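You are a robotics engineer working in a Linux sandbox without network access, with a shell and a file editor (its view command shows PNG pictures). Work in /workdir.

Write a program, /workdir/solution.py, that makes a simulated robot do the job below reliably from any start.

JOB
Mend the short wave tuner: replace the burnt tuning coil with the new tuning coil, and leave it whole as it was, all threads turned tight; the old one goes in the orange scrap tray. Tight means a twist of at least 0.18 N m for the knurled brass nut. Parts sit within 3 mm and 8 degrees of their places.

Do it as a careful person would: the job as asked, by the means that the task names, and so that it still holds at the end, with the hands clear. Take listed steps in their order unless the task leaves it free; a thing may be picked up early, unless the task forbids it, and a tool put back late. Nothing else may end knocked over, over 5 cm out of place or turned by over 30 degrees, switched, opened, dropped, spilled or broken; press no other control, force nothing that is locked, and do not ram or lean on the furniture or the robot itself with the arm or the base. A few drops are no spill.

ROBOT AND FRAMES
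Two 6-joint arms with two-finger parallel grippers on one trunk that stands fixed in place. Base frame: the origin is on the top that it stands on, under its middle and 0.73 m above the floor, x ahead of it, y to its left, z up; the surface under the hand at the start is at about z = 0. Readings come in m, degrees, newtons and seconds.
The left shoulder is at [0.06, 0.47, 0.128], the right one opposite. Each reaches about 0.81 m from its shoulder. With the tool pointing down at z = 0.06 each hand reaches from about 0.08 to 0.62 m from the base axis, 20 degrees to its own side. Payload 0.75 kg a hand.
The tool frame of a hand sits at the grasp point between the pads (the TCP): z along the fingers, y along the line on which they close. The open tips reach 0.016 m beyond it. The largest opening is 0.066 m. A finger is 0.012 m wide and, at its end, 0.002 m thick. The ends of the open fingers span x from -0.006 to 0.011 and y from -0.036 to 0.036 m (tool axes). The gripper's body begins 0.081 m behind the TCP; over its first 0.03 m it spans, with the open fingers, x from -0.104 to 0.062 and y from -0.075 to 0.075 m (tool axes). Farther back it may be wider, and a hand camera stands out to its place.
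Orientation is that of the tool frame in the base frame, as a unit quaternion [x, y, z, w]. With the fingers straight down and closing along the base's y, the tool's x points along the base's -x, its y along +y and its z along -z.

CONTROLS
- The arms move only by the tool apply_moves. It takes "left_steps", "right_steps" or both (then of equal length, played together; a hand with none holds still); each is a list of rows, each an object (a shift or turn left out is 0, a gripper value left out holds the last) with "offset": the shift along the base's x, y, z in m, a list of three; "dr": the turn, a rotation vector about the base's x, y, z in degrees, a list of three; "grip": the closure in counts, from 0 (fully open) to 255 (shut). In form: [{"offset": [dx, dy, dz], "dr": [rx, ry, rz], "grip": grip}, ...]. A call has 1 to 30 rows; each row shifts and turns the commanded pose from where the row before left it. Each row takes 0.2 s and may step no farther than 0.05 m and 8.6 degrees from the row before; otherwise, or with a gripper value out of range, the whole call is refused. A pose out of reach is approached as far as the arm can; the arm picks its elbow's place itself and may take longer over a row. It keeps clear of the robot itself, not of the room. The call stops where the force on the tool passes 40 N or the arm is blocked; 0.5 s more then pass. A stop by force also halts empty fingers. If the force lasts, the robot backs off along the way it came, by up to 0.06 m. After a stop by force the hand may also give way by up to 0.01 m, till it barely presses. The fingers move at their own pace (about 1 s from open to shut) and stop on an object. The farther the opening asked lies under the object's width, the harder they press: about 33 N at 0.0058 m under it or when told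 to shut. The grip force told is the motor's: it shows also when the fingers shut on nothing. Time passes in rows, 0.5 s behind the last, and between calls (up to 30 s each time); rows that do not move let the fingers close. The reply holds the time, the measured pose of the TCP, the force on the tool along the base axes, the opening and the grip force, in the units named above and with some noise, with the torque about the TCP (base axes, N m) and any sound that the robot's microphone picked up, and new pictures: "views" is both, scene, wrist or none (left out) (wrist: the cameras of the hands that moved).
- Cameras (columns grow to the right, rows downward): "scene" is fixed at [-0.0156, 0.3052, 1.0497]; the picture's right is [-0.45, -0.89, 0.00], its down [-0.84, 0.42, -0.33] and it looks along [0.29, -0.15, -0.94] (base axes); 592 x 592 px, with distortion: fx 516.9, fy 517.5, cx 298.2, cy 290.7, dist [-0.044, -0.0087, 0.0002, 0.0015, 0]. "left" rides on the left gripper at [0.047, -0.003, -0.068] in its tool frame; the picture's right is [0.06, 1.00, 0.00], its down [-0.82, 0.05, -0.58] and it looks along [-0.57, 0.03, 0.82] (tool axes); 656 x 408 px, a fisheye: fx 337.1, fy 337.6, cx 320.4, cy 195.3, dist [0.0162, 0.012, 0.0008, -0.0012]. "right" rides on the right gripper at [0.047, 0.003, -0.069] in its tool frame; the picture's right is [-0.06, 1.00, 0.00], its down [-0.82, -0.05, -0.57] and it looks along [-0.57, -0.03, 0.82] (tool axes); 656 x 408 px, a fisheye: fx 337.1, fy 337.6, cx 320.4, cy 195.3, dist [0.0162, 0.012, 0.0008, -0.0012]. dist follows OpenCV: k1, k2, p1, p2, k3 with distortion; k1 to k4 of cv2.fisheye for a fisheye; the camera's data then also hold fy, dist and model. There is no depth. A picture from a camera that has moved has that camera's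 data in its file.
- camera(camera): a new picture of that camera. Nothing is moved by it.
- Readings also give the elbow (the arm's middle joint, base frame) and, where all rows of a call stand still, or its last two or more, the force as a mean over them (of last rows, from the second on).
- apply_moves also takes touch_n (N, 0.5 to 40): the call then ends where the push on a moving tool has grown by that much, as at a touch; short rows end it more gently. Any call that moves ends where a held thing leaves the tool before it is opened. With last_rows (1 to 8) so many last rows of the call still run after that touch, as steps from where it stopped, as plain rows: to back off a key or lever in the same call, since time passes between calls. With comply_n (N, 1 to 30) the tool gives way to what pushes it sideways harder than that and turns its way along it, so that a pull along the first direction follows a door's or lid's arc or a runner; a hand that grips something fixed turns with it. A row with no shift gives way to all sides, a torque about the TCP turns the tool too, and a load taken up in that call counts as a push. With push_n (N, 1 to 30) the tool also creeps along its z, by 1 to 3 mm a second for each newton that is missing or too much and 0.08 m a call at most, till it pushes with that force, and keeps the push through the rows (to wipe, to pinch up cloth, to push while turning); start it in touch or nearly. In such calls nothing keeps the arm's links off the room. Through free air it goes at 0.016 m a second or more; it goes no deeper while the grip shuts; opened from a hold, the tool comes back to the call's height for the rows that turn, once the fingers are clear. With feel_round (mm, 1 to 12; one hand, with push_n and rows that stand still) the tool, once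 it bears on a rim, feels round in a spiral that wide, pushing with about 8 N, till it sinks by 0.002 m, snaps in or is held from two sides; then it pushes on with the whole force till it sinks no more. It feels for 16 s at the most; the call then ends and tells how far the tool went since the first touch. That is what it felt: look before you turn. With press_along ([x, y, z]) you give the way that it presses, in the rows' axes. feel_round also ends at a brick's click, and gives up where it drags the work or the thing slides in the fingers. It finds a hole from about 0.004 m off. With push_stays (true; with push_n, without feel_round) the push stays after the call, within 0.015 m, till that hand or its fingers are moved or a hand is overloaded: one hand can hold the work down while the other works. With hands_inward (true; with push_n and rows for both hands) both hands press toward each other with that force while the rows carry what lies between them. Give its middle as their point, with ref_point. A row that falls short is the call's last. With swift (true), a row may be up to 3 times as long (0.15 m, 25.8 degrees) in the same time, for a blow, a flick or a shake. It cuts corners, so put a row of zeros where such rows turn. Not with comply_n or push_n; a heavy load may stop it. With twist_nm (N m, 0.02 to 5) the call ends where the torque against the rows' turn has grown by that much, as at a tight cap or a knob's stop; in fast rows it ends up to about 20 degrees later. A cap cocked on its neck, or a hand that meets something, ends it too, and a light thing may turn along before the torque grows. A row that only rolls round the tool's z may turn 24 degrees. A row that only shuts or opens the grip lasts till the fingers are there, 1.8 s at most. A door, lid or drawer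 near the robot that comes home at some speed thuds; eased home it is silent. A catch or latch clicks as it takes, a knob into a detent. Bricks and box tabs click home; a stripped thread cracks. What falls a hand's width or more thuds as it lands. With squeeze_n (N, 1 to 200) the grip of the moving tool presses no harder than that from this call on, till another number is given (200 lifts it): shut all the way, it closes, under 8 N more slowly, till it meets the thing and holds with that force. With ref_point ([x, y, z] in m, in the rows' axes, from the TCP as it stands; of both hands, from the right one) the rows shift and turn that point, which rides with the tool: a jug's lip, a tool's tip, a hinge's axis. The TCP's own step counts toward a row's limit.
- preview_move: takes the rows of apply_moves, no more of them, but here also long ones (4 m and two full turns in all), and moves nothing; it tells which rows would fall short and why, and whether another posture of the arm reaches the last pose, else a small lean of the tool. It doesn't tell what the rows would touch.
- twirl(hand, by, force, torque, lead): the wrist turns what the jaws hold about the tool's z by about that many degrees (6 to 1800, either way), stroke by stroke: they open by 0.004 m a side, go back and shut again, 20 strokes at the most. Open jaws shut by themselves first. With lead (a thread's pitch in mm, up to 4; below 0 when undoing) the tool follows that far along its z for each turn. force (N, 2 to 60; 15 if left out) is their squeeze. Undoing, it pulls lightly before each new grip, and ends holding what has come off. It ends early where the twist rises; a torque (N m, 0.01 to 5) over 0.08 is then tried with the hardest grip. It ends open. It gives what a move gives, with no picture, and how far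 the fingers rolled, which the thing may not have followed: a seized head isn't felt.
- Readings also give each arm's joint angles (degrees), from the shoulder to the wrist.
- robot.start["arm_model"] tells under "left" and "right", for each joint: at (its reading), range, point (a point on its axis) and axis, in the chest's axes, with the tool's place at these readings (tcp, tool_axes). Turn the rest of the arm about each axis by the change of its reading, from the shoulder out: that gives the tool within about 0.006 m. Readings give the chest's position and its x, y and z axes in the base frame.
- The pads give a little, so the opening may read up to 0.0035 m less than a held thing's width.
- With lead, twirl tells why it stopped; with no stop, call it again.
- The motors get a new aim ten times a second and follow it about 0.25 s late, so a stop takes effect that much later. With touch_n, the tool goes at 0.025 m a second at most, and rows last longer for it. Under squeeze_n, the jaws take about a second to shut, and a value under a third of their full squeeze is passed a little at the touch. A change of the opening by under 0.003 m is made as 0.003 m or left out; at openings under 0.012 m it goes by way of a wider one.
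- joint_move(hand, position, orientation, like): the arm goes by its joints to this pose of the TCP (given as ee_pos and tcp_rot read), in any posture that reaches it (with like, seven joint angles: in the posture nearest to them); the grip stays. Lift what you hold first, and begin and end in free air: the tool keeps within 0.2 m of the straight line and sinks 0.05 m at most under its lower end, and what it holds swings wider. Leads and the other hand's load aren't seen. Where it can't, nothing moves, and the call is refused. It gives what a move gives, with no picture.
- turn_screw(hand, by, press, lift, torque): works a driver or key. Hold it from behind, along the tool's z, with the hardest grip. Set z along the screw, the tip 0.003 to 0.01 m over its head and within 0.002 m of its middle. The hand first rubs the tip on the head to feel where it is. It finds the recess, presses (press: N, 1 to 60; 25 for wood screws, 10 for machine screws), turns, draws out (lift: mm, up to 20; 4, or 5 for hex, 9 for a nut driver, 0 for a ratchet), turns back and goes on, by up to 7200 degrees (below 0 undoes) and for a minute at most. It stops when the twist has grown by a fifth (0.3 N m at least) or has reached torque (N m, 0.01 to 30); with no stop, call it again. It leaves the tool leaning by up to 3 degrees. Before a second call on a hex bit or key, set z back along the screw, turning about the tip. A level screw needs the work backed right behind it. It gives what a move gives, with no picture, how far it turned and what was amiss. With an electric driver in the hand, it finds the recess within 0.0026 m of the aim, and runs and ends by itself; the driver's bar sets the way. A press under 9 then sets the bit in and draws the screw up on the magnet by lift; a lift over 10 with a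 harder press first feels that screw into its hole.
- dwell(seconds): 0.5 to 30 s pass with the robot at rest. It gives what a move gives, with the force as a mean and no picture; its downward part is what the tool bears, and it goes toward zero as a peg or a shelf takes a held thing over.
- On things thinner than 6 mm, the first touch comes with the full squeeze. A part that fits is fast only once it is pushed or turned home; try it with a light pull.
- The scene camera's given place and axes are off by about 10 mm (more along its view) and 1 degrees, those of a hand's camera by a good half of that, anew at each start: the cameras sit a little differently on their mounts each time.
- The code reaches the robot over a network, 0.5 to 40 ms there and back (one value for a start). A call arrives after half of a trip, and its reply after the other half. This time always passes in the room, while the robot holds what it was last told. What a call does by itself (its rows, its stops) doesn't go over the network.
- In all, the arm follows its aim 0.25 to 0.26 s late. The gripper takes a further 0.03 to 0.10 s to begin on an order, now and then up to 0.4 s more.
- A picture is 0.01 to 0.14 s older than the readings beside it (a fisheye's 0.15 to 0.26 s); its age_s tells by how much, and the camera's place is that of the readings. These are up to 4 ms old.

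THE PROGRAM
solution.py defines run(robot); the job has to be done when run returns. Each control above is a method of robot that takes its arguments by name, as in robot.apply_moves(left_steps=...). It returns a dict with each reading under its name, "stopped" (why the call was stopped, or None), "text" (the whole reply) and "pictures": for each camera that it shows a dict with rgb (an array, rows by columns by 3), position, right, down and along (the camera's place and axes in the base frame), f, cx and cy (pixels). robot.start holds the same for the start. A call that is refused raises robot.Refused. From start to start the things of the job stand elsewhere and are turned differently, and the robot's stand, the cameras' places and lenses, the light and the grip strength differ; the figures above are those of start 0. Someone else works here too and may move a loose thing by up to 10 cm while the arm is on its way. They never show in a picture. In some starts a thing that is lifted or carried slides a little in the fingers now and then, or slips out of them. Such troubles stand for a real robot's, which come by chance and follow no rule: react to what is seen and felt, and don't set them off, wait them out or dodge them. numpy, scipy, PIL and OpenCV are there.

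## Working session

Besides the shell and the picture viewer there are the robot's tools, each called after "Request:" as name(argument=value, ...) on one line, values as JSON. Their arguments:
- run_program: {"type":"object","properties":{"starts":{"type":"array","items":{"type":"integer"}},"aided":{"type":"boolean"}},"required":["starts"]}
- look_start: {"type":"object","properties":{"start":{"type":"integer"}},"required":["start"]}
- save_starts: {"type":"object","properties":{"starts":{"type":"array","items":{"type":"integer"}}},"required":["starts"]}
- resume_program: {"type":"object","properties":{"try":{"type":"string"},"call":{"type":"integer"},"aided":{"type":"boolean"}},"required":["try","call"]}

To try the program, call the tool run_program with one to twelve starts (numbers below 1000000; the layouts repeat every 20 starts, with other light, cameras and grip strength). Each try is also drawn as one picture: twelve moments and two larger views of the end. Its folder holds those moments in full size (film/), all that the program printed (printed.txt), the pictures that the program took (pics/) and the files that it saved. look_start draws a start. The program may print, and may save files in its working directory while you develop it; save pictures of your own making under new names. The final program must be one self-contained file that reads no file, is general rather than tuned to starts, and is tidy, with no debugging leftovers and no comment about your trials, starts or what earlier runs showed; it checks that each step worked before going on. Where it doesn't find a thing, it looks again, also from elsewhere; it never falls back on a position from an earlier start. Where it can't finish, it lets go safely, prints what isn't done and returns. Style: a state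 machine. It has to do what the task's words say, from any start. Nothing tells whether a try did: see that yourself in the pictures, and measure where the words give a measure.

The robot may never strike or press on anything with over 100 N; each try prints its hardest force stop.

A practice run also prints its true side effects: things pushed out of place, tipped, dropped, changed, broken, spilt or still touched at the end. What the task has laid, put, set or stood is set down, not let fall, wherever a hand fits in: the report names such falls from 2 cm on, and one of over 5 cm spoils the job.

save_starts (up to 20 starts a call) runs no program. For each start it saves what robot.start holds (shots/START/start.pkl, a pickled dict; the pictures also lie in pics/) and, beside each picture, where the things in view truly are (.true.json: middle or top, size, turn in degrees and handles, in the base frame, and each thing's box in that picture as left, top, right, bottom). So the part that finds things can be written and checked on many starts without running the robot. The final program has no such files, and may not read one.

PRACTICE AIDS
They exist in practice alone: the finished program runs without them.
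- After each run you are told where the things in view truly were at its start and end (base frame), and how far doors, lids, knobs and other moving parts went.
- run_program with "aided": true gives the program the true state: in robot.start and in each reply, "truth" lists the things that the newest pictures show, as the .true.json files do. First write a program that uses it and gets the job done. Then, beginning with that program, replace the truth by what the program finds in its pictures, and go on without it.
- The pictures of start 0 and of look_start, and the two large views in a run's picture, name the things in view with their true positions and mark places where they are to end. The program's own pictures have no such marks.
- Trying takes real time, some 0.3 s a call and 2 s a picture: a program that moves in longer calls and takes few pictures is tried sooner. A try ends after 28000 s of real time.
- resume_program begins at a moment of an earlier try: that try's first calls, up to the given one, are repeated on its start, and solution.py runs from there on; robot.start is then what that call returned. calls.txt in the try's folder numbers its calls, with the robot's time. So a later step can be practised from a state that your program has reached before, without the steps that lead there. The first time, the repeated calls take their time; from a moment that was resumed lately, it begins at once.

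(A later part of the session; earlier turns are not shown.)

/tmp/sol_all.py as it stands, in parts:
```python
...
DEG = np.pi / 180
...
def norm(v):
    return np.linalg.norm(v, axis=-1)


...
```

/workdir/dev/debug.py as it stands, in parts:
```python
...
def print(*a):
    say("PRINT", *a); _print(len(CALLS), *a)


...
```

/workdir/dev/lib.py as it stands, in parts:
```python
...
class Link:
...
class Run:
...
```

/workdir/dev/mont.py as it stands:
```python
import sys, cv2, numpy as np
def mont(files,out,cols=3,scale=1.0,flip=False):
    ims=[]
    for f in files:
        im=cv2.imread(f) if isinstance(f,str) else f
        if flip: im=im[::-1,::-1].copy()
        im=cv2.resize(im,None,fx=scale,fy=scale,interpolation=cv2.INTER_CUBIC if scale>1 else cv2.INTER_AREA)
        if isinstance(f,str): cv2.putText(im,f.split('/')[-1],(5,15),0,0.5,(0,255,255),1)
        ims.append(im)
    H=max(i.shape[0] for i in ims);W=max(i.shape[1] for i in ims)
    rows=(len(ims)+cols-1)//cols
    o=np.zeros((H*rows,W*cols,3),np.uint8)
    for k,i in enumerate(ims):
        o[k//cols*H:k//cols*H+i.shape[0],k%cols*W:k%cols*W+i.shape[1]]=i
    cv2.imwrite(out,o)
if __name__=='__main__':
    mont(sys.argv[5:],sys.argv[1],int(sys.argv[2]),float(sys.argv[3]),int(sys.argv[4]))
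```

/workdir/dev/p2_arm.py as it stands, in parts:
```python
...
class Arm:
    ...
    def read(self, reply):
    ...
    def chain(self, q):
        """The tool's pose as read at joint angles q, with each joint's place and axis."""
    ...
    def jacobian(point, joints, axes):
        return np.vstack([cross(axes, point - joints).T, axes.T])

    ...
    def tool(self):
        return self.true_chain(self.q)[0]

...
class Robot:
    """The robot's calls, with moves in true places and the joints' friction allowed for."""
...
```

```bash
cd /workdir; cat dev/p9_job.py; cat dev/debug.py; cat dev/lib.py; cat dev/build.sh; cat dev/ed.py
```

```text
# ---------------------------------------------------------------- the job

STROKE_END = 145 * DEG
HOLD_SPOT, FINGERTIP = np.array([0, -0.039, DECK]), np.array([0.004, 0, 0.017])
# Twists on the nut beyond the wrist's own friction, in N m: aimed at, and accepted if the pads slip first.
AIMED_TWIST, LEAST_TWIST = 0.27, 0.22


class Job(Hands):
    """The state machine: each state looks, acts and returns the next state."""

    def __init__(self, link):
        super().__init__(link)
        self.plugged = BURNT
        self.turns = 0.0
        self.idle_twists = []
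        self.interrupted, self.dropped_at = None, None

    def run(self):
        state, troubles, in_a_row = self.survey, 0, 0
        for _ in range(150):
            try:
                state, in_a_row = state(), 0
            except (Trouble, self.robot.link.Refused) as trouble:
                print(f"Trouble in {state.__doc__}: {trouble}")
                troubles, in_a_row = troubles + 1, in_a_row + 1
                if state != self.recover:
                    self.interrupted = state
                state = self.recover
            if state is None:
                return print("The tuner is mended.")
            if troubles > 20 or in_a_row > 4:
                break
        self.give_up(self.interrupted if state == self.recover else state)

    def give_up(self, state):
        for arm in self.robot.arms:
            for action in (self.free_hand, self.rest):
                try:
                    action(arm)
                except (Trouble, self.robot.link.Refused) as trouble:
                    print(f"Trouble in leaving off: {trouble}")
        print(f"Not done: {state.__doc__}, and the steps after it.")

    def free_hand(self, arm):
        """Puts down what the hand still holds, and draws it back from whatever it is near."""
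        robot, bench = self.robot, self.bench
        if arm.held and not arm.spans(arm.held.part):
            self.dropped_at, arm.held = arm.tool.p * [1, 1, 0] + Z * 0.03, None
        if arm.held:
            part, pose = arm.held.part, load_pose(arm)
            if bench.is_on_rod(pose) and pose.p[2] < ROD_TOP + part.mouth - 3 * MM:
                self.lower(arm, Pose([*pose.p[:2], min(pose.p[2], part.loose)], pose.R))
                self.let_go(arm)
            else:
                self.lift(arm)
                self.park(arm)
        elif clearance(arm, [arm.q], hand_spheres(arm), bench.solids()) < 12 * MM:
            if arm.width > 3 * MM:
                robot.grip(arm, arm.width + 12 * MM)
            robot.go(arm, backed(arm.tool, CAN), 0.015, free=False)

    def recover(self):
        """getting the hands free and finding what is lost"""
        self.bench.survey.loosen()
        self.resting.clear()
        for arm in sorted(self.robot.arms, key=lambda arm: not arm.held):
            self.free_hand(arm)
        if self.interrupted != self.survey:
            for part in (CAN, NUT, BURNT, NEW):
                if self.bench.pose_of(part) is None:
                    self.find(part, self.dropped_at)
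        return self.interrupted

    def survey(self):
        """finding the tuner, the tray and the new coil"""
        bench = self.bench
        for arm in self.robot.arms:
            view = bench.view(self.robot.link.start["pictures"][arm.name], arm)
            bench.survey.see_fingers(view)
            bench.see_board(view)
            bench.see_tuner(view)
        if not bench.survey.knows_tuner:
            self.find_tuner()
        bench.board[:] = [[np.inf], [-np.inf]]
        for arm in self.robot.arms:
            for swung, lean, away in ((0, 10, 0.25), (35, 15, 0.17), (-35, 30, 0.17)):
                view = self.look_at(arm, bench.tuner @ np.array([0, 0.01, 0.09]), away, swung * DEG, lean * DEG)
                if view and not bench.see_tuner(view):
                    raise Trouble("the tuner is not where it was")
        for thing, side in ((TRAY, -0.24), (NEW, 0.26)):
            for view in self.views_of(bench.tuner @ (Y * side), 0.27):
                bench.see(view, STAND)
                if bench.see(view, thing):
                    break
            else:
                raise Trouble(f"the {thing.name} is nowhere to be seen")
        return self.take_off_nut

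    def grip_nut(self):
        plan = self.plan(NUT, tilts=[0])
        self.take(NUT, plan)
        return plan.arm

    def regrip_nut(self, arm, way):
        """Lets go of the nut, rolls back to where a stroke in direction `way` begins, and grips again."""
        robot, grasp = self.robot, NUT.grasp(0.0, NUT.beyonds[0])
        self.release(arm)
        robot.roll(arm, -way * STROKE_END - arm.rolled)
        _, nut = self.sight(arm, NUT, arm.tool @ grasp.inv())
        robot.settle(arm, nut @ grasp, across=0.8 * MM, height=1.3 * MM, angle=2 * DEG, tries=4)
        self.close_on(arm, NUT, grasp)
        return nut.p[2]

    def take_off_nut(self):
        """taking off the nut"""
        robot = self.robot
        self.find(NUT)
        if NUT not in self.bench.on_rod:
            return self.take_off_can
        arm = self.grip_nut()
        for _ in range(14):
            height = self.regrip_nut(arm, -1)
            robot.roll(arm, -STROKE_END - arm.rolled, 14 * DEG)
            self.check_hold(arm)
            if height > NUT.loose - 2.5 * MM and robot.feel(arm, 5 * MM):
                self.lift(arm)
                self.park(arm)
                return self.take_off_nut
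        raise Trouble("the nut does not come off")

    def take_off_can(self):
        """taking off the can"""
        self.find(CAN)
        if CAN not in self.bench.on_rod:
            return self.unplug_burnt_coil
        self.put_aside(CAN)
        return self.take_off_can

    def put_aside(self, part):
        plan = self.plan(part, self.parking(part))
        self.take(part, plan)
        self.lift(plan.arm)
        self.park(plan.arm)

    def plan_unplugging(self):
        """A hand and its pose for holding the tuner down, and a plan for the other hand to pull."""
        bench, best = self.bench, (np.inf, None)
        spot, coil = bench.tuner @ HOLD_SPOT, bench.pose_of(BURNT)
        for holder in self.robot.arms:
            puller, holds, pulls = self.robot.other(holder), [], []
            for swung, lean, roll in product((-30, -15, 0, 15, 30), (35, 45), (-160, 0, 160)):
                pose = (pointing(spot, heading(spot - holder.shoulder) + swung * DEG, lean * DEG)
                        @ Pose(R=turn(Z * roll * DEG)) @ Pose(-FINGERTIP))
                strain = strain_of(holder, [pose + Z * 5 * MM, backed(pose, BURNT)], 0, bench.solids())
                if strain < np.inf:
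                    holds.append((strain + (lean - 35) / 20, pose, hand_cloud(holder, [pose], 0)))
            for tilt, spun in product((20, 28, 36), spins(coil)):
                grasp = BURNT.grasp(tilt * DEG, BURNT.beyonds[0])
                tools = [spun @ grasp, backed(spun @ grasp, BURNT), spun @ grasp + Z * 0.045]
                strain = strain_of(puller, tools, opening(BURNT), bench.solids(BURNT))
                if strain < np.inf:
                    pulls.append((strain + tilt / 40, Plan(puller, grasp, spun), hand_cloud(puller, tools, opening(BURNT))))
            for hold, pull in product(holds, pulls):
                gap = cloud_gap(hold[2], pull[2])
                strain = hold[0] + pull[0] + (max(0, 30 * MM - gap) / (10 * MM)) ** 2 if gap > 8 * MM else np.inf
                best = min(best, (strain, (holder, hold[1], pull[1])), key=lambda pair: pair[0])
        if best[1] is None:
            raise Trouble("the two hands have no room at the tuner")
        return best[1]

    def hold_tuner_down(self, arm, pose):
        robot = self.robot
        self.travel(arm, backed(pose, BURNT))
        robot.grip(arm, 0, 30)
        robot.go(arm, pose + Z * 5 * MM, 0.012)
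        robot.settle(arm, pose + Z * 4 * MM, across=1 * MM, height=2 * MM, tries=3)
        if robot.feel(arm, -12 * MM, FINGERTIP) or not robot.exert(arm, -Z * 21, FINGERTIP, rows=8):
            raise Trouble("the hand does not come to rest on the tuner")
        self.bench.survey.loosen(1 * MM, 0.5 * DEG)

    def unplug_burnt_coil(self):
        """pulling the burnt coil out of its socket"""
        robot = self.robot
        if self.plugged is not BURNT:
            return self.scrap_burnt_coil
        self.find(BURNT)
        holder, pose, plan = self.plan_unplugging()
        self.hold_tuner_down(holder, pose)
        self.take(BURNT, plan, alone=False)
        arm, start, holding = plan.arm, plan.arm.tool, holder.tool
        inward = unit((arm.shoulder - start.p) * [1, 1, 0])
        for force in range(4, 42, 2):
            pulled = robot.exert(arm, force * (Z + 0.15 * inward), rows=2)
            self.check_hold(arm)
            if "pop" in robot.heard or arm.tool.p[2] - start.p[2] > 5 * MM + 3 * max(0, holder.tool.p[2] - holding.p[2]):
                self.plugged = None
            if self.plugged is None or not pulled or holder.tool.p[2] > holding.p[2] + 3 * MM:
                break
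        if arm.tool.p[2] > start.p[2] + 14 * MM:
            robot.go(arm, start + Z * 10 * MM, 0.006, free=False)
        self.let_go(arm)
        robot.go(holder, backed(holder.tool, BURNT), 0.01, free=False)
        self.bench.survey.loosen()
        if self.plugged:
            raise Trouble("the burnt coil does not come out")
        return self.scrap_burnt_coil

    def scrap_places(self):
        tray = self.bench.places[TRAY]
        return [BURNT.lying(tray.p * [1, 1, 0] + Z * TRAY_FLOOR, heading(tray.R[:, 1]) + way * DEG)
                for way in (0, 180, 25, -25, 155, 205, 60, -60, 120, 240)]

    def scrap_burnt_coil(self):
        """putting the burnt coil in the scrap tray"""
        self.find(BURNT)
        if self.bench.lies_on(BURNT, TRAY):
            return self.lay_on_new_coil
        self.find(TRAY)
        plan = self.plan(BURNT, self.scrap_places())
        if plan is None:
            self.put_aside(BURNT)
        else:
            self.take(BURNT, plan)
            self.lift(plan.arm)
            self.set_down(plan.arm, self.scrap_places)
        return self.scrap_burnt_coil

    def lay_on(self, part):
        """Tells whether a part is on the rod; if not, brings it there or to a handier place on the board."""
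        self.find(part)
        if part in self.bench.on_rod:
            return True
        plan = self.plan(part, [self.bench.tuner + Z * part.loose])
        if plan is None:
            self.put_aside(part)
        else:
            self.take(part, plan)
            self.slip_on(plan.arm, self.lift(plan.arm))
            self.let_go(plan.arm)
        return False

    def lay_on_new_coil(self):
        """putting the new coil on the rod"""
        return self.plug_new_coil if self.lay_on(NEW) else self.lay_on_new_coil

    def align_pins(self, arm, view, coil):
        """Turns the held coil until the stripe over its pins runs along the tuner, as the socket does."""
        for _ in range(4):
            stripe = stripe_heading(view, coil)
            if stripe is None:
                raise Trouble("the coil's stripe is not to be seen")
            miss = wrap(stripe - heading(self.bench.tuner.R[:, 1]), np.pi)
            if abs(miss) < 2 * DEG:
                return
            self.robot.roll(arm, miss, 10 * DEG)
            view, coil = self.look(arm), load_pose(arm)
            view.uncover()

    def plug_new_coil(self):
        """pressing the new coil into its socket"""
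        robot = self.robot
        if self.plugged is NEW:
            return self.put_on_can
        if not self.lay_on(NEW):
            return self.plug_new_coil
        plan = self.plan(NEW, tilts=[0])
        view, coil = self.take(NEW, plan)
        arm = plan.arm
        self.align_pins(arm, view, coil)
        for wiggle in np.array([0, 3, -6, 9, -12, 16, -20]) * DEG:
            robot.roll(arm, wiggle, 3 * DEG)
            robot.feel(arm, -12 * MM)
            if load_pose(arm).p[2] < NEW.home + 4.5 * MM:
                break
        else:
            raise Trouble("the coil's pins do not find their holes")
        for force in range(8, 42, 2):
            if not robot.exert(arm, -Z * force, rows=2) or "snap" in robot.heard:
                break
        if "snap" in robot.heard or not robot.feel(arm, 4 * MM):
            self.plugged = NEW
        self.let_go(arm)
        if self.plugged is not NEW:
            raise Trouble("the new coil does not hold in its socket")
        return self.put_on_can

    def put_on_can(self):
        """putting the can back"""
        return self.lay_on_nut if self.lay_on(CAN) else self.put_on_can

    def lay_on_nut(self):
        """putting the nut on the rod"""
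        self.turns = 0.0
        return self.tighten_nut if self.lay_on(NUT) else self.lay_on_nut

    def twist_nut(self, arm):
        """Turns the seated nut on in small steps; returns the greatest twist that it has taken."""
        robot, twists, best = self.robot, [], 0.0
        friction = np.median(self.idle_twists) if self.idle_twists else 0.1
        robot.exert(arm, -Z * 3)
        start = arm.tool.p
        while len(twists) < 22 and best < AIMED_TWIST and norm((arm.tool.p - start)[:2]) < 1.5 * MM:
            robot.roll(arm, 0.7 * DEG)
            twists.append(arm.twist - friction)
            best = max(best, sum(twists[-3:]) / 3)
        return best

    def tighten_nut(self):
        """screwing the nut tight"""
        robot = self.robot
        if NUT not in self.bench.on_rod:
            return self.lay_on_nut
        arm = self.grip_nut()
        for _ in range(14):
            self.regrip_nut(arm, 1)
            robot.exert(arm, -Z * 1)
            begun = arm.rolled
            free = robot.roll(arm, STROKE_END - begun, 5 * DEG, twist_nm=0.1)
            self.turns += (arm.rolled - begun) / (2 * np.pi)
            self.check_hold(arm)
            if free:
                self.idle_twists.append(arm.twist)
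            elif (twist := self.twist_nut(arm)) > LEAST_TWIST:
                print(f"The nut took {twist:.2f} N m after {self.turns:.1f} turns.")
                self.let_go(arm)
                return self.check_work
        self.lift(arm)
        raise Trouble("the nut does not get tight")

    def check_work(self):
        """checking the work"""
        bench = self.bench
        self.find(NUT)
        if not bench.is_home(NUT, 3 * MM if self.turns > 4.5 else 1.7 * MM):
            return self.take_off_nut
        for arm in self.robot.arms:
            self.rest(arm)
        return None


def run(robot):
    Job(robot).run()


# ======================= dev logging only =======================
import pickle, traceback, time
np.set_printoptions(precision=1, suppress=True, linewidth=200)
LOG, VIEWS, CALLS = [], [], []


def say(*a):
    LOG.append(f"{len(CALLS):4d} " + " ".join(str(x) for x in a))


def md(d):
    return np.r_[d[:3] * 1e3, d[3:] / DEG]


class Logged:
    def __init__(self, link):
        self.link, self.start, self.Refused = link, link.start, link.Refused
        self.truth = None

    def __getattr__(self, name):
        def call(**k):
            r = getattr(self.link, name)(**k)
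            CALLS.append((name, k, {x: y for x, y in r.items() if x not in ("pictures",)}))
            if name == "camera": self.truth = r.get("truth")
            extra = [l for l in r["text"].split("\n") if not l.startswith(("time_s", "left_", "right_", "chest", "left joints", "right joints", "truth")) and name != "camera"]
            if extra: say("!!", extra)
            return r
        return call


def wrap_method(cls, name, after, before=None):
    orig = getattr(cls, name)
    def f(self, *a, **k):
        if before: before(self, *a, **k)
        r = orig(self, *a, **k)
        if after: after(self, r, *a, **k)
        return r
    f.__name__, f.__doc__ = orig.__name__, orig.__doc__
    setattr(cls, name, f)


FITS = []
_fit = fit
def fit(views, outline, *a, **k):
    f = _fit(views, outline, *a, **k); FITS.append(f); return f
_best = best_fit
def best_fit(*a, **k):
    f = _best(*a, **k); FITS.append(f); return f

TRUE = {NUT: "knurled brass nut", CAN: "screening can", NEW: "new tuning coil", BURNT: "burnt tuning coil", TRAY: "orange scrap tray", TUNER: "tuner case", STAND: ""}
JOB = []
def true_of(thing):
    for t in JOB[0].robot.link.truth or []:
        if t["name"] == TRUE[thing] and "centre" in t: return t
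def vs_truth(thing, pose):
    t = true_of(thing)
    if not t or pose is None: return ""
    c = pose @ (-Z * thing.length / 2) if isinstance(thing, Part) else pose @ np.array([0, 0.04 * (thing is TUNER), t["centre"][2]])
    return f"err {(c - t['centre']) * 1e3} tilt {np.arccos(np.clip(pose.axis[2], -1, 1)) / DEG:.0f}/{t['tilt']}"
_pl = plausible
def plausible(f): FITS.append(f); return _pl(f)
def lastfit():
    return f"{FITS[-1].found}/{FITS[-1].share:.2f}" if FITS else "-"
def on_view(self, v, pic, arm):
    VIEWS.append(dict(call=len(CALLS), arm=arm.name, pic=pic, q=arm.q, width=arm.width, errors=arm.errors, gain=v.gain, tuner=(self.tuner.p, self.tuner.R),
                      on_rod={p.name: z for p, z in self.on_rod.items()}, places={p.name: (x.p, x.R) for p, x in self.places.items()},
                      held=arm.held and (arm.held.part.name, arm.held.grasp.p, arm.held.grasp.R), truth=JOB[0].robot.link.truth))
    say("view", len(VIEWS) - 1, arm.name)
wrap_method(Bench, "view", on_view)
wrap_method(Bench, "see", lambda s, r, v, t, **k: say("  see", t.name, lastfit(), None if r is None else (r.p * 1e3), "rod" if t in s.on_rod else "", vs_truth(t, r)), lambda *a, **k: FITS.clear())
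PRE = {}
def pre_tuner(s, v): FITS.clear(); PRE["t"] = v.pose.inv() @ (s.tuner @ (Z * ROD_TOP))
wrap_method(Bench, "see_tuner", lambda s, r, v: say("  tuner", r, len(FITS), lastfit(), "rod moved in view", v.pose.R @ (v.pose.inv() @ (s.tuner @ (Z * ROD_TOP)) - PRE["t"]) * 1e3, vs_truth(TUNER, s.tuner)), pre_tuner)
def pre_hold(s, v): FITS.clear(); PRE["h"] = v.arm.held.grasp
wrap_method(Bench, "see_hold", lambda s, r, v: say("  hold", r, len(FITS), lastfit(), "change", md(v.arm.held.grasp.inv().change_from(PRE["h"].inv())), vs_truth(v.arm.held.part, load_pose(v.arm))), pre_hold)
def state_of(arm):
    o = f"{arm.name[0]} w {arm.width * 1e3:.1f} F {arm.force} tw {arm.twist:.2f}"
    p = load_pose(arm) if arm.held else arm.tool
    return o + f" {'load' if arm.held else 'tool'} {(JOB[0].bench.tuner.inv() @ p).p * 1e3}"
wrap_method(Hands, "plan", lambda s, r, part, *a, **k: say("plan", part.name, r and (r.arm.name, round(np.arctan2(r.grasp.axis[0], -r.grasp.axis[2]) / DEG), r.arm.posture(r.pose @ r.grasp) / DEG)))
wrap_method(Hands, "close_on", lambda s, r, arm, *a: say("gripped", state_of(arm)))
wrap_method(Hands, "lower", lambda s, r, arm, *a: say("lowered", f"{r * 1e3:.1f}", state_of(arm)))
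wrap_method(Hands, "check_hold", None, lambda s, arm: say("  check", state_of(arm)))
wrap_method(Robot, "exert", lambda s, r, arm, force, *a, **k: say("  exert", force, state_of(arm)))
wrap_method(Robot, "roll", lambda s, r, arm, angle, *a, **k: say("  roll", round(angle / DEG, 1), state_of(arm)))
wrap_method(Robot, "feel", lambda s, r, arm, rise, *a, **k: say("  feel", round(rise * 1e3, 1), r, len(CALLS) - PRE["f"], state_of(arm)), lambda *a, **k: PRE.update(f=len(CALLS)))
wrap_method(Robot, "settle", lambda s, r, arm, *a, **k: say("  settle", r, len(CALLS) - PRE["s"]), lambda *a, **k: PRE.update(s=len(CALLS)))
for _n in [n for n, f in vars(Job).items() if callable(f) and f.__doc__ and f.__doc__[0].islower()]:
    wrap_method(Job, _n, None, lambda s, *a, n=_n: say("STATE", n))
_stripe = stripe_heading
def stripe_heading(v, p):
    r = _stripe(v, p); say("  stripe", r and round(r / DEG, 1)); return r
_print = print
def print(*a):
    say("PRINT", *a); _print(len(CALLS), *a)


def run(robot):
    job = Job(Logged(robot)); JOB.append(job)
    try:
        job.run()
    except Exception:
        print(traceback.format_exc()[-900:])
    finally:
        open("log.txt", "w").write("\n".join(LOG) + "\n")
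        pickle.dump(dict(start=robot.start, views=VIEWS, calls=CALLS), open("views.pkl", "wb"))
        _print("calls", len(CALLS), "views", len(VIEWS), "cpu", round(time.process_time()))
import glob,sys,pickle
sys.path.insert(0,'/workdir/dev')
src=''.join(open(f).read() for f in sorted(glob.glob('/workdir/dev/p[0-9]*.py')))
open('/tmp/sol_all.py','w').write(src)
exec(compile(src,'/tmp/sol_all.py','exec'))
from mont import mont
np.set_printoptions(precision=2,suppress=True,linewidth=200)
class Link:
    def __init__(s,start): s.start=start
def draw(view,outline,pose,sc=1,flip=True,im=None,col=(0,255,0)):
    if im is None:
        im=cv2.resize(np.clip(view.image[:,:,::-1]*255,0,255).astype(np.uint8),None,fx=sc,fy=sc,interpolation=cv2.INTER_CUBIC)
    for e in outline(pose.inv()@view.pose.p):
        if len(e.points)==0: continue
        px=view.project(pose@e.points); ok=view.shows(px)
        for p,o in zip(px,ok): cv2.circle(im,tuple(int(x) for x in np.clip((p+0.5)*sc-0.5,-1e4,1e4)*16),14,col if o else (0,0,255),-1,cv2.LINE_AA,4)
    return im[::-1,::-1].copy() if flip else im
def mmdeg(d): return np.r_[d[:3]*1e3,d[3:]/DEG]
def fit_dims(groups,model,P,prior=None,iters=6,doubt=None,verbose=True):
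    """groups: list of (views,pose). Gauss-Newton over dims P and per-group poses."""
    P=P.copy(); poses=[g[1] for g in groups]; doubt=spread(5*MM,3*DEG) if doubt is None else doubt
    for it in range(iters):
        reach=[7,7,4,4,3,3,3,3][it]
        n=len(P); H=np.zeros((n+6*len(groups),)*2); b=np.zeros(len(H)); res=[]
        for gi,(views,g0) in enumerate(groups):
            pose=poses[gi]
            for v in views:
                eye=pose.inv()@v.pose.p; E=model(P)(eye)
                dE=[model(P+1e-6*np.eye(n)[k])(eye) for k in range(n)]
                for ei,e in enumerate(E):
                    if len(e.points)==0 or any(len(d[ei].points)!=len(e.points) for d in dE): continue
                    seen=v.shows(v.project(pose@e.points))
                    if not seen.any(): continue
                    rows,off=measure(v,lambda _:[e],pose,reach,True)
                    m=off[np.arange(len(off)),np.abs(off).argmin(1)]; m=np.clip(m,-1e3,1e3)
                    J=np.zeros((len(m),len(H))); J[:,n+6*gi:n+6*gi+6]=rows
                    for k in range(n): J[:,k]=(rows[:,:3]*(((dE[k][ei].points-e.points)/1e-6)[seen]@pose.R.T)).sum(1)
                    w=1/(1+(m/max(0.8,reach/3))**2)**2/0.5**2
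                    H+=J.T@(J*w[:,None]); b+=J.T@(w*m); res+=list(m)
            s=slice(n+6*gi,n+6*gi+6); Pi=np.linalg.inv(doubt); H[s,s]+=Pi; b[s]-=Pi@pose.change_from(g0)
        pr=np.full(n,3*MM) if prior is None else prior
        H[:n,:n]+=np.diag(1/pr**2)
        d=np.linalg.solve(H,b); P+=d[:n]; poses=[p.moved(d[n+6*i:n+6*i+6]) for i,p in enumerate(poses)]
        res=np.array(res)
        if verbose: print(P*1e3,(np.abs(res)<1).mean().round(2),np.median(np.abs(res)).round(2))
    return P,poses
def rep(f,*pairs):
    s=open('/workdir/dev/'+f).read()
    for a,b in pairs:
        assert a in s,(f,a); s=s.replace(a,b)
    open('/workdir/dev/'+f,'w').write(s)

PARTS={p.name:p for p in (NUT,CAN,NEW,BURNT,TRAY,STAND,TUNER)}
class Run:
        s.d=pickle.load(open(f'/workdir/runs/{path}/views.pkl','rb')); s.views=s.d['views']; s.calls=s.d['calls']
    def at(s,call):
        """(job, view, record) as they were just before the view at this call was used"""
        v=min(s.views,key=lambda v:abs(v['call']-call))
        job=Job(Link(s.d['start'])); arm=getattr(job.robot,v['arm']); b=job.bench
        arm.q,arm.width,arm.errors=v['q'],v['width'],v['errors']
        b.survey.tuner=Pose(*v['tuner']); b.survey.knows_tuner=True
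        b.on_rod={PARTS[n]:z for n,z in v['on_rod'].items()}; b.places={PARTS[n]:Pose(*x) for n,x in v['places'].items()}
        if v['held']: arm.held=Hold(PARTS[v['held'][0]],Pose(*v['held'][1:]))
        return job,View(v['pic'],arm,v['gain']),v
def grid_im(ims,cols,path):
    h=max(i.shape[0] for i in ims); w=max(i.shape[1] for i in ims)
    out=np.zeros((h*((len(ims)+cols-1)//cols),w*cols,3),np.uint8)
    for k,i in enumerate(ims): out[h*(k//cols):h*(k//cols)+i.shape[0],w*(k%cols):w*(k%cols)+i.shape[1]]=i
    cv2.imwrite(path,out)
def crop_at(im,v,p,sc,h=220):
    c=(v.size-1-v.project(p))*sc; x,y=int(c[0]),int(c[1]); im=cv2.copyMakeBorder(im,600,600,600,600,0); return im[max(0,y+600-h):y+600+h,max(0,x+600-h):x+600+h]
#!/bin/bash
# usage: build.sh [extra files]; concatenates the parts into solution.py
cd /workdir
cat dev/p[0-9]*.py "$@" > solution.py
python3 -c "import ast;ast.parse(open('solution.py').read())" && wc -l solution.py
def rep(f,*pairs):
    s=open('/workdir/dev/'+f).read()
    for a,b in pairs:
        assert a in s,(f,a); s=s.replace(a,b)
    open('/workdir/dev/'+f,'w').write(s)
```

```bash
cd /workdir; ls runs | tail -8; L(){ awk -v a=$2 -v b=$3 '$1>=a && $1<=b' runs/$1/log.txt | grep -v "^ *[0-9]* view" | cut -c1-150; }; grep -E "STATE|PRINT" runs/018_start0/log.txt | cut -c1-120; L 018_start0 425 470
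```

```text
015_start0
015_start2
016_start0
016_start2
017_start2
018_start0
018_start2
018_start5
   0 STATE survey
  27 STATE take_off_nut
 113 PRINT Trouble in taking off the nut: the nut does not come free
 113 STATE recover
 129 STATE take_off_nut
 133 STATE take_off_can
 148 PRINT Trouble in taking off the can: the can does not come free
 148 STATE recover
 154 STATE take_off_can
 168 PRINT Trouble in taking off the can: the can does not come free
 168 STATE recover
 174 STATE take_off_can
 186 PRINT Trouble in taking off the can: the can does not come free
 186 STATE recover
 191 STATE take_off_can
 218 STATE take_off_can
 221 STATE unplug_burnt_coil
 248 STATE scrap_burnt_coil
 284 STATE scrap_burnt_coil
 288 STATE lay_on_new_coil
 332 STATE lay_on_new_coil
 336 STATE plug_new_coil
 371 STATE put_on_can
 384 PRINT Trouble in putting the can back: the can does not come free
 384 STATE recover
 399 STATE put_on_can
 438 STATE put_on_can
 441 STATE lay_on_nut
 445 PRINT Trouble in putting the nut on the rod: no hand can take the nut where it is
 445 STATE recover
 445 STATE lay_on_nut
 449 PRINT Trouble in putting the nut on the rod: no hand can take the nut where it is
 449 STATE recover
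 451 STATE lay_on_nut
 455 PRINT Trouble in putting the nut on the rod: no hand can take the nut where it is
 455 STATE recover
 455 STATE lay_on_nut
 459 PRINT Trouble in putting the nut on the rod: no hand can take the nut where it is
 459 STATE recover
 459 STATE lay_on_nut
 463 PRINT Trouble in putting the nut on the rod: no hand can take the nut where it is
 463 STATE recover
 463 STATE lay_on_nut
 467 PRINT Trouble in putting the nut on the rod: no hand can take the nut where it is
 467 STATE recover
 467 STATE lay_on_nut
 471 PRINT Trouble in putting the nut on the rod: no hand can take the nut where it is
 471 STATE recover
 471 STATE lay_on_nut
 475 PRINT Trouble in putting the nut on the rod: no hand can take the nut where it is
 475 STATE recover
 475 STATE lay_on_nut
 479 PRINT Trouble in putting the nut on the rod: no hand can take the nut where it is
 479 STATE recover
 479 STATE lay_on_nut
 483 PRINT Trouble in putting the nut on the rod: no hand can take the nut where it is
 483 STATE recover
 483 STATE lay_on_nut
 487 PRINT Trouble in putting the nut on the rod: no hand can take the nut where it is
 487 STATE recover
 487 STATE lay_on_nut
 491 PRINT Trouble in putting the nut on the rod: no hand can take the nut where it is
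 491 STATE recover
 491 STATE lay_on_nut
 495 PRINT Trouble in putting the nut on the rod: no hand can take the nut where it is
 495 STATE recover
 495 STATE lay_on_nut
 499 PRINT Trouble in putting the nut on the rod: no hand can take the nut where it is
 499 STATE recover
 499 STATE lay_on_nut
 503 PRINT Trouble in putting the nut on the rod: no hand can take the nut where it is
 503 STATE recover
 503 STATE lay_on_nut
 507 PRINT Trouble in putting the nut on the rod: no hand can take the nut where it is
 508 PRINT Not done: putting the nut on the rod, and the steps after it.
 429   settle False 6
 431   feel -7.1 True 2 l w 52.6 F [-0.5  0.5  0.2] tw 0.05 load [  0.4  -0.3 137.6]
 431   check l w 52.6 F [-0.5  0.5  0.2] tw 0.05 load [  0.4  -0.3 137.6]
 435   feel -9.5 False 3 l w 52.6 F [-2.1  4.   7.4] tw -0.07 load [ -0.1  -0.3 128.6]
 435 lowered 0.6 l w 52.6 F [-2.1  4.   7.4] tw -0.07 load [ -0.1  -0.3 128.6]
 436   exert [0. 0. 0.] l w 52.6 F [-0.4  0.6 -0.4] tw 0.03 load [ -0.   -0.4 128.6]
 438 STATE put_on_can
 441   tuner True 1 104/0.79 rod moved in view [ 0.3 -0.6  0.2] err [-5.  -2.1  0. ] tilt 0/0
 441   see can 79/0.61 [340.   57.1 128.5] rod err [-6.2 -2.   0.5] tilt 0/0
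 441 STATE lay_on_nut
 445   see nut 30/0.56 [ 556.3 -390.    24.8]  err [ 317.8 -456.5    8. ] tilt 93/0
 445 plan nut None
 445 plan nut None
 445 PRINT Trouble in putting the nut on the rod: no hand can take the nut where it is
 445 STATE recover
 445 STATE lay_on_nut
 449   see nut 40/0.77 [ 566.4 -389.    27.3]  err [ 327.  -455.5   10.4] tilt 91/0
 449 plan nut None
 449 plan nut None
 449 PRINT Trouble in putting the nut on the rod: no hand can take the nut where it is
 449 STATE recover
 451 STATE lay_on_nut
 455   see nut 38/0.73 [ 564.3 -389.2   26.4]  err [ 325.1 -455.7    9.2] tilt 88/0
 455 plan nut None
 455 plan nut None
 455 PRINT Trouble in putting the nut on the rod: no hand can take the nut where it is
 455 STATE recover
 455 STATE lay_on_nut
 459   see nut 37/0.71 [ 563.3 -389.1   25.6]  err [ 324.2 -455.6    8.4] tilt 88/0
 459 plan nut None
 459 plan nut None
 459 PRINT Trouble in putting the nut on the rod: no hand can take the nut where it is
 459 STATE recover
 459 STATE lay_on_nut
 463   see nut 30/0.58 [ 564.6 -389.3   26.5]  err [ 325.1 -455.8    9.2] tilt 88/0
 463 plan nut None
 463 plan nut None
 463 PRINT Trouble in putting the nut on the rod: no hand can take the nut where it is
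 463 STATE recover
 463 STATE lay_on_nut
 467   see nut 39/0.74 [ 563.8 -389.2   26.9]  err [ 324.5 -455.7    9.6] tilt 87/0
 467 plan nut None
 467 plan nut None
 467 PRINT Trouble in putting the nut on the rod: no hand can take the nut where it is
 467 STATE recover
 467 STATE lay_on_nut
```

```bash
cd /workdir; grep -E "see nut|see can" runs/018_start0/log.txt | awk '$1>100 && $1<450' | cut -c1-140; L(){ awk -v a=$2 -v b=$3 '$1>=a && $1<=b' runs/$1/log.txt | grep -v "^ *[0-9]* view" | cut -c1-150; }; L 018_start0 100 132
```

```text
 107   see nut 68/0.93 [338.7  57.8 146.4] rod err [-6.2 -2.2 -0.1] tilt 1/0
 133   see nut 58/0.81 [233.1  58.8  20.1]  err [-5.9 -1.2 -3.4] tilt 1/0
 136   see can 80/0.62 [337.6  56.9 128.2] rod err [-7.7 -3.3  0.2] tilt 1/0
 139   see can 79/0.63 [338.1  56.9 129. ] rod err [-7.1 -3.1  1. ] tilt 0/0
 158   see can 79/0.61 [338.3  56.4 128.8] rod err [-6.9 -3.9  0.8] tilt 1/0
 161   see can 78/0.62 [338.4  56.5 128.8] rod err [-6.6 -3.6  0.8] tilt 0/0
 178   see can 79/0.61 [338.4  56.  128.7] rod err [-8.  -4.4  0.7] tilt 1/0
 181   see can 78/0.62 [338.5  56.4 129. ] rod err [-7.6 -3.7  1. ] tilt 0/0
 195   see can 79/0.61 [338.4  56.1 128.8] rod err [-7.9 -4.   0.8] tilt 0/0
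 198   see can 79/0.63 [338.5  56.6 129.3] rod err [-7.6 -3.5  1.3] tilt 0/0
 221   see can 100/0.78 [458.5 115.1  82.1]  err [-5.5 -5.2  0.1] tilt 0/0
 258   see nut 0/0.00 None  
 278   see nut 0/0.00 None  
 288   see nut 40/0.56 [ 565.7 -380.1   21.6]  err [ 327.3 -446.6    4.9] tilt 92/0
 292   see can 54/0.41 [459.4 116.9  81.3]  err [-4.3 -3.2 -0.7] tilt 0/0
 375   see can 99/0.77 [459.8 116.4  81.7]  err [-4.2 -4.1 -0.3] tilt 1/0
 378   see can 89/0.71 [459.5 117.1  83. ]  err [-4.5 -3.1  1. ] tilt 0/0
 402   see can 99/0.77 [459.1 115.9  81.4]  err [-4.9 -3.5 -0.6] tilt 1/0
 405   see can 90/0.72 [458.9 116.3  82.9]  err [-5.  -2.8  0.9] tilt 0/0
 441   see can 79/0.61 [340.   57.1 128.5] rod err [-6.2 -2.   0.5] tilt 0/0
 445   see nut 30/0.56 [ 556.3 -390.    24.8]  err [ 317.8 -456.5    8. ] tilt 93/0
 449   see nut 40/0.77 [ 566.4 -389.    27.3]  err [ 327.  -455.5   10.4] tilt 91/0
 100   roll -289.7 l w 25.2 F [ 1.1 -0.2  4.6] tw -0.08 load [ -0.1   0.7 146.2]
 100   check l w 25.2 F [ 1.1 -0.2  4.6] tw -0.08 load [ -0.1   0.7 146.2]
 102   feel 5.0 False 2 l w 25.2 F [ 4.2 -4.7 -4.8] tw -0.01 load [ -0.2   0.8 146.2]
 103   exert [0. 0. 0.] l w 25.2 F [ 1.5 -2.5  4.5] tw 0.00 load [ -0.2   0.7 146.2]
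 105   roll 289.7 l w 40.3 F [ 0.3 -0.5  0.7] tw 0.02 tool [ -0.3   0.6 153. ]
 107   tuner True 1 78/0.66 rod moved in view [0.1 0.  0. ] err [-5.7 -2.2  0. ] tilt 0/0
 107   see nut 68/0.93 [338.7  57.8 146.4] rod err [-6.2 -2.2 -0.1] tilt 1/0
 107   settle True 0
 108 gripped l w 23.8 F [-2.7  2.2  0.5] tw 0.04 load [ -1.    0.1 145.9]
 109   roll -289.7 l w 23.4 F [1.3 0.1 4.9] tw -0.04 load [ -0.3   1.  146.7]
 109   check l w 23.4 F [1.3 0.1 4.9] tw -0.04 load [ -0.3   1.  146.7]
 112   feel 5.0 True 3 l w 23.4 F [ 3.6 -4.2 -0.2] tw 0.01 load [ -0.1   0.8 151.9]
 113   feel 6.0 False 1 l w 23.4 F [ 2.4 -2.9 -1.6] tw 0.02 load [ -0.3   1.  152.2]
 113 PRINT Trouble in taking off the nut: the nut does not come free
 113 STATE recover
 115   feel 6.0 True 2 l w 23.4 F [ 2.3 -3.6 -0.9] tw 0.02 load [ -1.    1.7 158.9]
 118   check l w 23.4 F [-3.3  3.7 -2. ] tw 0.02 load [ -0.6   1.6 166.9]
 118   hold True 3 45/0.85 change [ 0.4  0.  -0.4  0.5  2.3 -0. ] err [-6.6 -2.5 -0.2] tilt 5/5
 122   check l w 23.4 F [0.1 0.1 1.5] tw 0.05 load [-103.1    2.3   65. ]
 122   hold True 3 50/0.94 change [-0.  -0.  -0.1 -0.   0.7  0. ] err [-6.2 -0.7 -0.4] tilt 1/0
 122   see scrap tray 23/1.00 [ 328.9 -178.9    2.1]  err [-16.2   1.1   2.1] tilt 0/0
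 126   feel -8.3 False 3 l w 23.4 F [-0.2  2.2 10.5] tw -0.02 load [-106.5    0.8   22.7]
 126 lowered -0.3 l w 23.4 F [-0.2  2.2 10.5] tw -0.02 load [-106.5    0.8   22.7]
 127   exert [0. 0. 0.] l w 23.4 F [ 0.8 -0.9  6.5] tw -0.01 load [-106.5    0.8   22.7]
 129 STATE take_off_nut
```

```bash
cd /workdir/dev; cat > t_tau.py <<'EOF'
from lib import *
import re
for name in sys.argv[1:]:
    r=Run(name); rob=Robot(Link(r.d['start']))
    feels=[(int(l.split()[0]),l.split()) for l in open(f'/workdir/runs/{name}/log.txt') if ' feel ' in l]
    rec=[]
    for i,(n,k,rep) in enumerate(r.calls):
        if 'left_ee_pos' not in rep: rec.append(None); continue
        side='left' if 'left_steps' in k else 'right' if 'right_steps' in k else None
        before={a.name:a.q for a in rob.arms}
        for a in rob.arms: a.read(rep)
        if side is None: rec.append(None); continue
        a=getattr(rob,side); tool,j,ax=a.chain(a.q); J=a.jacobian(tool.p,j,ax)
        tau=J.T@np.r_[rep[side+'_wrist_force'],rep[side+'_ft_torque']]
        rec.append((side,(a.q-before[side])/DEG,tau,J[2,1],np.array(rep[side+'_wrist_force']),np.linalg.norm(J[:3,1])))
    print(name)
    for side in ('left','right'):
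        R=[x for x in rec if x and x[0]==side]
        for jn in range(6):
            big=[x for x in R if abs(x[1][jn])>1.5]
            p=[x[2][jn] for x in big if x[1][jn]>0]; m=[x[2][jn] for x in big if x[1][jn]<0]
            print(side,jn,len(p),np.percentile(p,[10,50,90]) if p else '',len(m),np.percentile(m,[10,50,90]) if m else '')
    for c,l in feels:
        cnt=int(l[4])
        print(c,l[2],l[3],l[5],' '.join(f"[{rec[i][1][1]*DEG*rec[i][3]*1e3:.1f}mm {rec[i][2][1]/rec[i][3]:.1f}N fz{rec[i][4][2]:.1f}]" for i in range(c-cnt,c) if rec[i]))
EOF
python3 t_tau.py 018_start0 018_start5 | cut -c1-200
```

```text
018_start0
left 0 14 [-0.53 -0.12  0.14] 13 [-0.16  0.03  0.23]
left 1 27 [-0.58 -0.01  0.44] 19 [-0.53  0.06  0.91]
left 2 34 [-1.34 -0.54 -0.21] 33 [0.26 0.92 1.58]
left 3 6 [-0.05  0.04  0.23] 7 [-0.18  0.    0.17]
left 4 30 [-1.02 -0.05  1.05] 40 [-0.57  0.01  0.97]
left 5 27 [-0.09 -0.04 -0.  ] 28 [0.02 0.05 0.07]
right 0 8 [-0.34  0.18  0.35] 11 [-0.21  0.06  0.4 ]
right 1 10 [-0.45  0.21  0.43] 14 [-0.19  0.17  0.71]
right 2 12 [-1.15 -1.01 -0.79] 10 [0.86 1.45 1.6 ]
right 3 7 [-0.34 -0.18  0.2 ] 8 [-0.29  0.04  0.8 ]
right 4 12 [-0.78 -0.38  0.86] 12 [-0.68 -0.01  0.92]
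right 5 10 [-0.06 -0.03 -0.01] 10 [-0.    0.02  0.06]
93 5.0 False l [0.1mm -1.8N fz-1.5] [0.2mm -6.6N fz-6.4]
102 5.0 False l [-0.2mm -5.8N fz-5.6] [0.5mm -5.3N fz-4.8]
112 5.0 True l [0.0mm -2.5N fz-2.7] [1.4mm -1.0N fz-0.8] [3.7mm -0.6N fz-0.2]
113 6.0 False l [0.3mm -1.7N fz-1.6]
115 6.0 True l [2.3mm -1.3N fz-1.2] [4.2mm -1.2N fz-0.9]
126 -8.3 False l [-2.0mm 8.6N fz8.8] [-0.1mm 6.6N fz7.1] [0.0mm 9.7N fz10.5]
148 6.0 False l [0.2mm -0.2N fz-0.1] [0.5mm -1.6N fz-1.6]
151 -9.6 False l [-0.6mm 1.1N fz1.3] [-1.0mm 3.2N fz3.1] [-0.2mm 6.9N fz7.1]
168 6.0 False l [0.2mm -0.4N fz-0.5] [2.6mm -0.6N fz-0.7] [1.2mm -2.2N fz-2.3] [0.7mm -2.2N fz-2.3]
171 -8.6 False l [-2.2mm 1.2N fz1.3] [-0.8mm 4.3N fz4.3] [-0.5mm 6.3N fz6.4]
186 6.0 False l [0.2mm -1.0N fz-1.1] [0.3mm -1.1N fz-1.1]
188 -6.2 False l [0.3mm 5.7N fz5.8] [-0.1mm 6.9N fz7.0]
206 6.0 True l [-0.1mm -0.1N fz-0.2] [4.3mm -1.3N fz-1.4] [0.2mm -1.1N fz-1.3] [4.0mm -1.5N fz-1.6]
215 -9.6 False l [-0.5mm 7.9N fz7.9] [0.0mm 5.9N fz6.2]
232 -12.0 False r [-0.6mm 0.3N fz0.9] [-0.3mm 2.1N fz2.6] [-1.1mm 4.5N fz5.1]
271 6.0 True r [0.1mm -1.9N fz-1.8] [1.1mm -3.1N fz-3.2] [2.5mm -1.3N fz-1.3] [1.6mm -2.4N fz-2.4] [3.7mm -1.6N fz-1.6]
281 -10.1 False r [-1.6mm 9.5N fz10.1] [-0.3mm 10.3N fz11.1]
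303 6.0 True l [2.8mm -0.9N fz-1.8] [2.5mm -1.7N fz-2.4] [1.8mm -2.5N fz-3.4]
324 -7.1 True l [0.0mm 0.8N fz1.0] [-4.1mm 0.3N fz-0.4] [-1.4mm -0.1N fz-0.5] [-2.0mm -0.2N fz-0.1]
329 -13.8 False l [-1.6mm 1.9N fz2.0] [-1.6mm 1.8N fz2.0] [-1.6mm 2.7N fz2.6] [-0.2mm 4.4N fz4.0]
356 -12.0 False l [-0.9mm 2.8N fz2.8] [-1.0mm 5.8N fz6.1] [-0.2mm 10.8N fz11.3]
384 6.0 False l [0.2mm -0.7N fz-1.1] [0.4mm -1.6N fz-1.9]
386 6.0 True l [2.2mm -0.6N fz-1.3] [4.9mm -0.7N fz-1.3]
396 -10.6 False l [-1.1mm 5.1N fz4.8] [0.7mm 4.7N fz4.8]
412 6.0 True l [0.1mm -0.5N fz-1.2] [1.4mm -0.4N fz-1.1] [2.1mm -0.5N fz-1.2] [6.6mm -0.2N fz-1.0]
431 -7.1 True l [-3.7mm 1.0N fz1.1] [-2.7mm 0.1N fz0.2]
435 -9.5 False l [-0.5mm 6.6N fz6.7] [-1.4mm 8.2N fz8.5] [-0.2mm 7.2N fz7.4]
018_start5
left 0 8 [-0.86 -0.05  0.66] 6 [-0.33  0.05  0.14]
left 1 9 [-0.61  0.31  0.76] 9 [-0.2   0.04  0.59]
left 2 12 [-1.37 -0.74 -0.53] 6 [0.58 1.3  1.92]
left 3 6 [-0.05 -0.    0.12] 8 [-0.14 -0.1   0.05]
left 4 8 [-0.95 -0.48  0.4 ] 11 [-1.07  0.18  1.42]
left 5 8 [-0.04 -0.02 -0.  ] 6 [-0.01  0.01  0.03]
right 0 16 [-0.61 -0.07  0.29] 20 [-0.25  0.17  0.45]
right 1 19 [-1.07 -0.24  0.67] 25 [-0.25  0.25  1.1 ]
right 2 38 [-1.29 -0.61 -0.16] 31 [0.33 0.95 1.54]
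right 3 11 [-0.04  0.01  0.13] 7 [-0.11  0.03  1.3 ]
right 4 36 [-0.31  0.01  0.97] 39 [-0.93 -0.06  0.17]
right 5 48 [-0.09 -0.05 -0.02] 41 [0.02 0.06 0.07]
86 5.0 False r [-0.1mm -5.4N fz-4.9] [-0.0mm -8.2N fz-8.3]
96 5.0 False r [-0.1mm -0.9N fz-0.9] [-0.1mm -5.0N fz-5.2]
105 5.0 False r [-0.0mm -0.0N fz0.7] [-0.0mm -5.5N fz-5.0]
115 5.0 False r [-0.1mm -1.7N fz-1.8] [0.1mm -0.6N fz-0.5]
127 5.0 False r [0.0mm -0.4N fz-0.2] [0.1mm -1.9N fz-2.0]
137 5.0 False r [-0.1mm 0.3N fz0.6] [0.2mm -1.7N fz-1.8]
149 5.0 False r [-0.2mm -2.3N fz-2.5] [0.4mm -1.3N fz-1.3]
160 5.0 False r [0.1mm 0.2N fz0.2] [1.9mm -0.5N fz-0.2] [-0.2mm -2.8N fz-2.8]
174 5.0 True r [0.0mm -1.1N fz-1.2] [2.3mm -1.0N fz-0.6] [1.5mm -1.1N fz-0.9]
177 6.0 True r [4.8mm 0.1N fz0.6] [0.2mm -1.0N fz-0.8] [0.7mm -1.2N fz-1.2]
187 -9.5 False r [-0.8mm 1.3N fz1.5] [-0.9mm 6.0N fz6.4] [-0.1mm 6.4N fz7.0]
207 6.0 False r [0.2mm -1.4N fz-1.3] [0.1mm -0.8N fz-0.7]
209 -7.9 False r [-1.1mm 2.9N fz3.0] [-0.0mm 4.3N fz4.5]
227 6.0 True r [-0.3mm -0.6N fz-0.7] [1.7mm -1.0N fz-1.2] [4.7mm -0.1N fz-0.1]
236 -10.9 False r [-0.2mm 2.5N fz2.6] [-0.2mm 4.9N fz5.1]
253 -12.0 False r [-0.1mm 8.2N fz7.7] [-0.1mm 10.3N fz9.4]
287 6.0 True r [1.5mm -0.4N fz-0.7] [0.9mm -2.2N fz-2.5] [2.2mm -3.9N fz-3.8] [0.8mm -2.4N fz-2.5] [5.9mm -1.8N fz-1.9]
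297 -8.9 False r [-0.4mm 11.4N fz10.7] [-0.5mm 15.5N fz15.3]
323 6.0 True l [2.2mm -0.3N fz-0.8] [3.0mm -0.7N fz-1.5] [2.1mm -1.7N fz-2.6]
345 -7.9 True l [-3.2mm 0.9N fz0.7] [-0.3mm 2.3N fz2.0] [-0.3mm 4.0N fz3.6] [-3.5mm 0.6N fz0.3] [-7.2mm -0.0N fz-0.2]
352 -11.5 False l [-2.9mm 1.1N fz1.2] [-0.9mm 2.0N fz1.8] [-3.6mm 2.1N fz2.2] [-0.6mm 3.6N fz3.5] [-0.3mm 5.2N fz5.3] [-0.4mm 5.2N fz5.4]
381 -12.0 False r [-1.0mm 2.8N fz2.7] [-3.3mm 0.9N fz0.8] [-0.9mm 3.1N fz2.9] [-0.7mm 4.2N fz4.3]
404 6.0 True r [0.3mm -1.1N fz-1.3] [0.5mm -0.5N fz-0.9] [2.4mm -0.6N fz-1.2] [0.5mm -2.0N fz-2.2]
417 -7.2 True r [-1.3mm -0.0N fz-0.2] [-3.9mm -1.2N fz-1.3]
420 -9.9 False r [0.1mm 2.2N fz2.1] [-0.0mm 7.5N fz7.6]
439 6.0 True r [0.6mm -0.8N fz-1.6] [3.1mm -0.4N fz-1.3] [3.7mm -0.6N fz-1.6]
452 -6.5 True r [-4.0mm 0.4N fz0.3] [-1.3mm 3.6N fz3.6]
454 -7.8 False r [-1.2mm 4.7N fz4.3] [-0.2mm 7.3N fz7.0]
```

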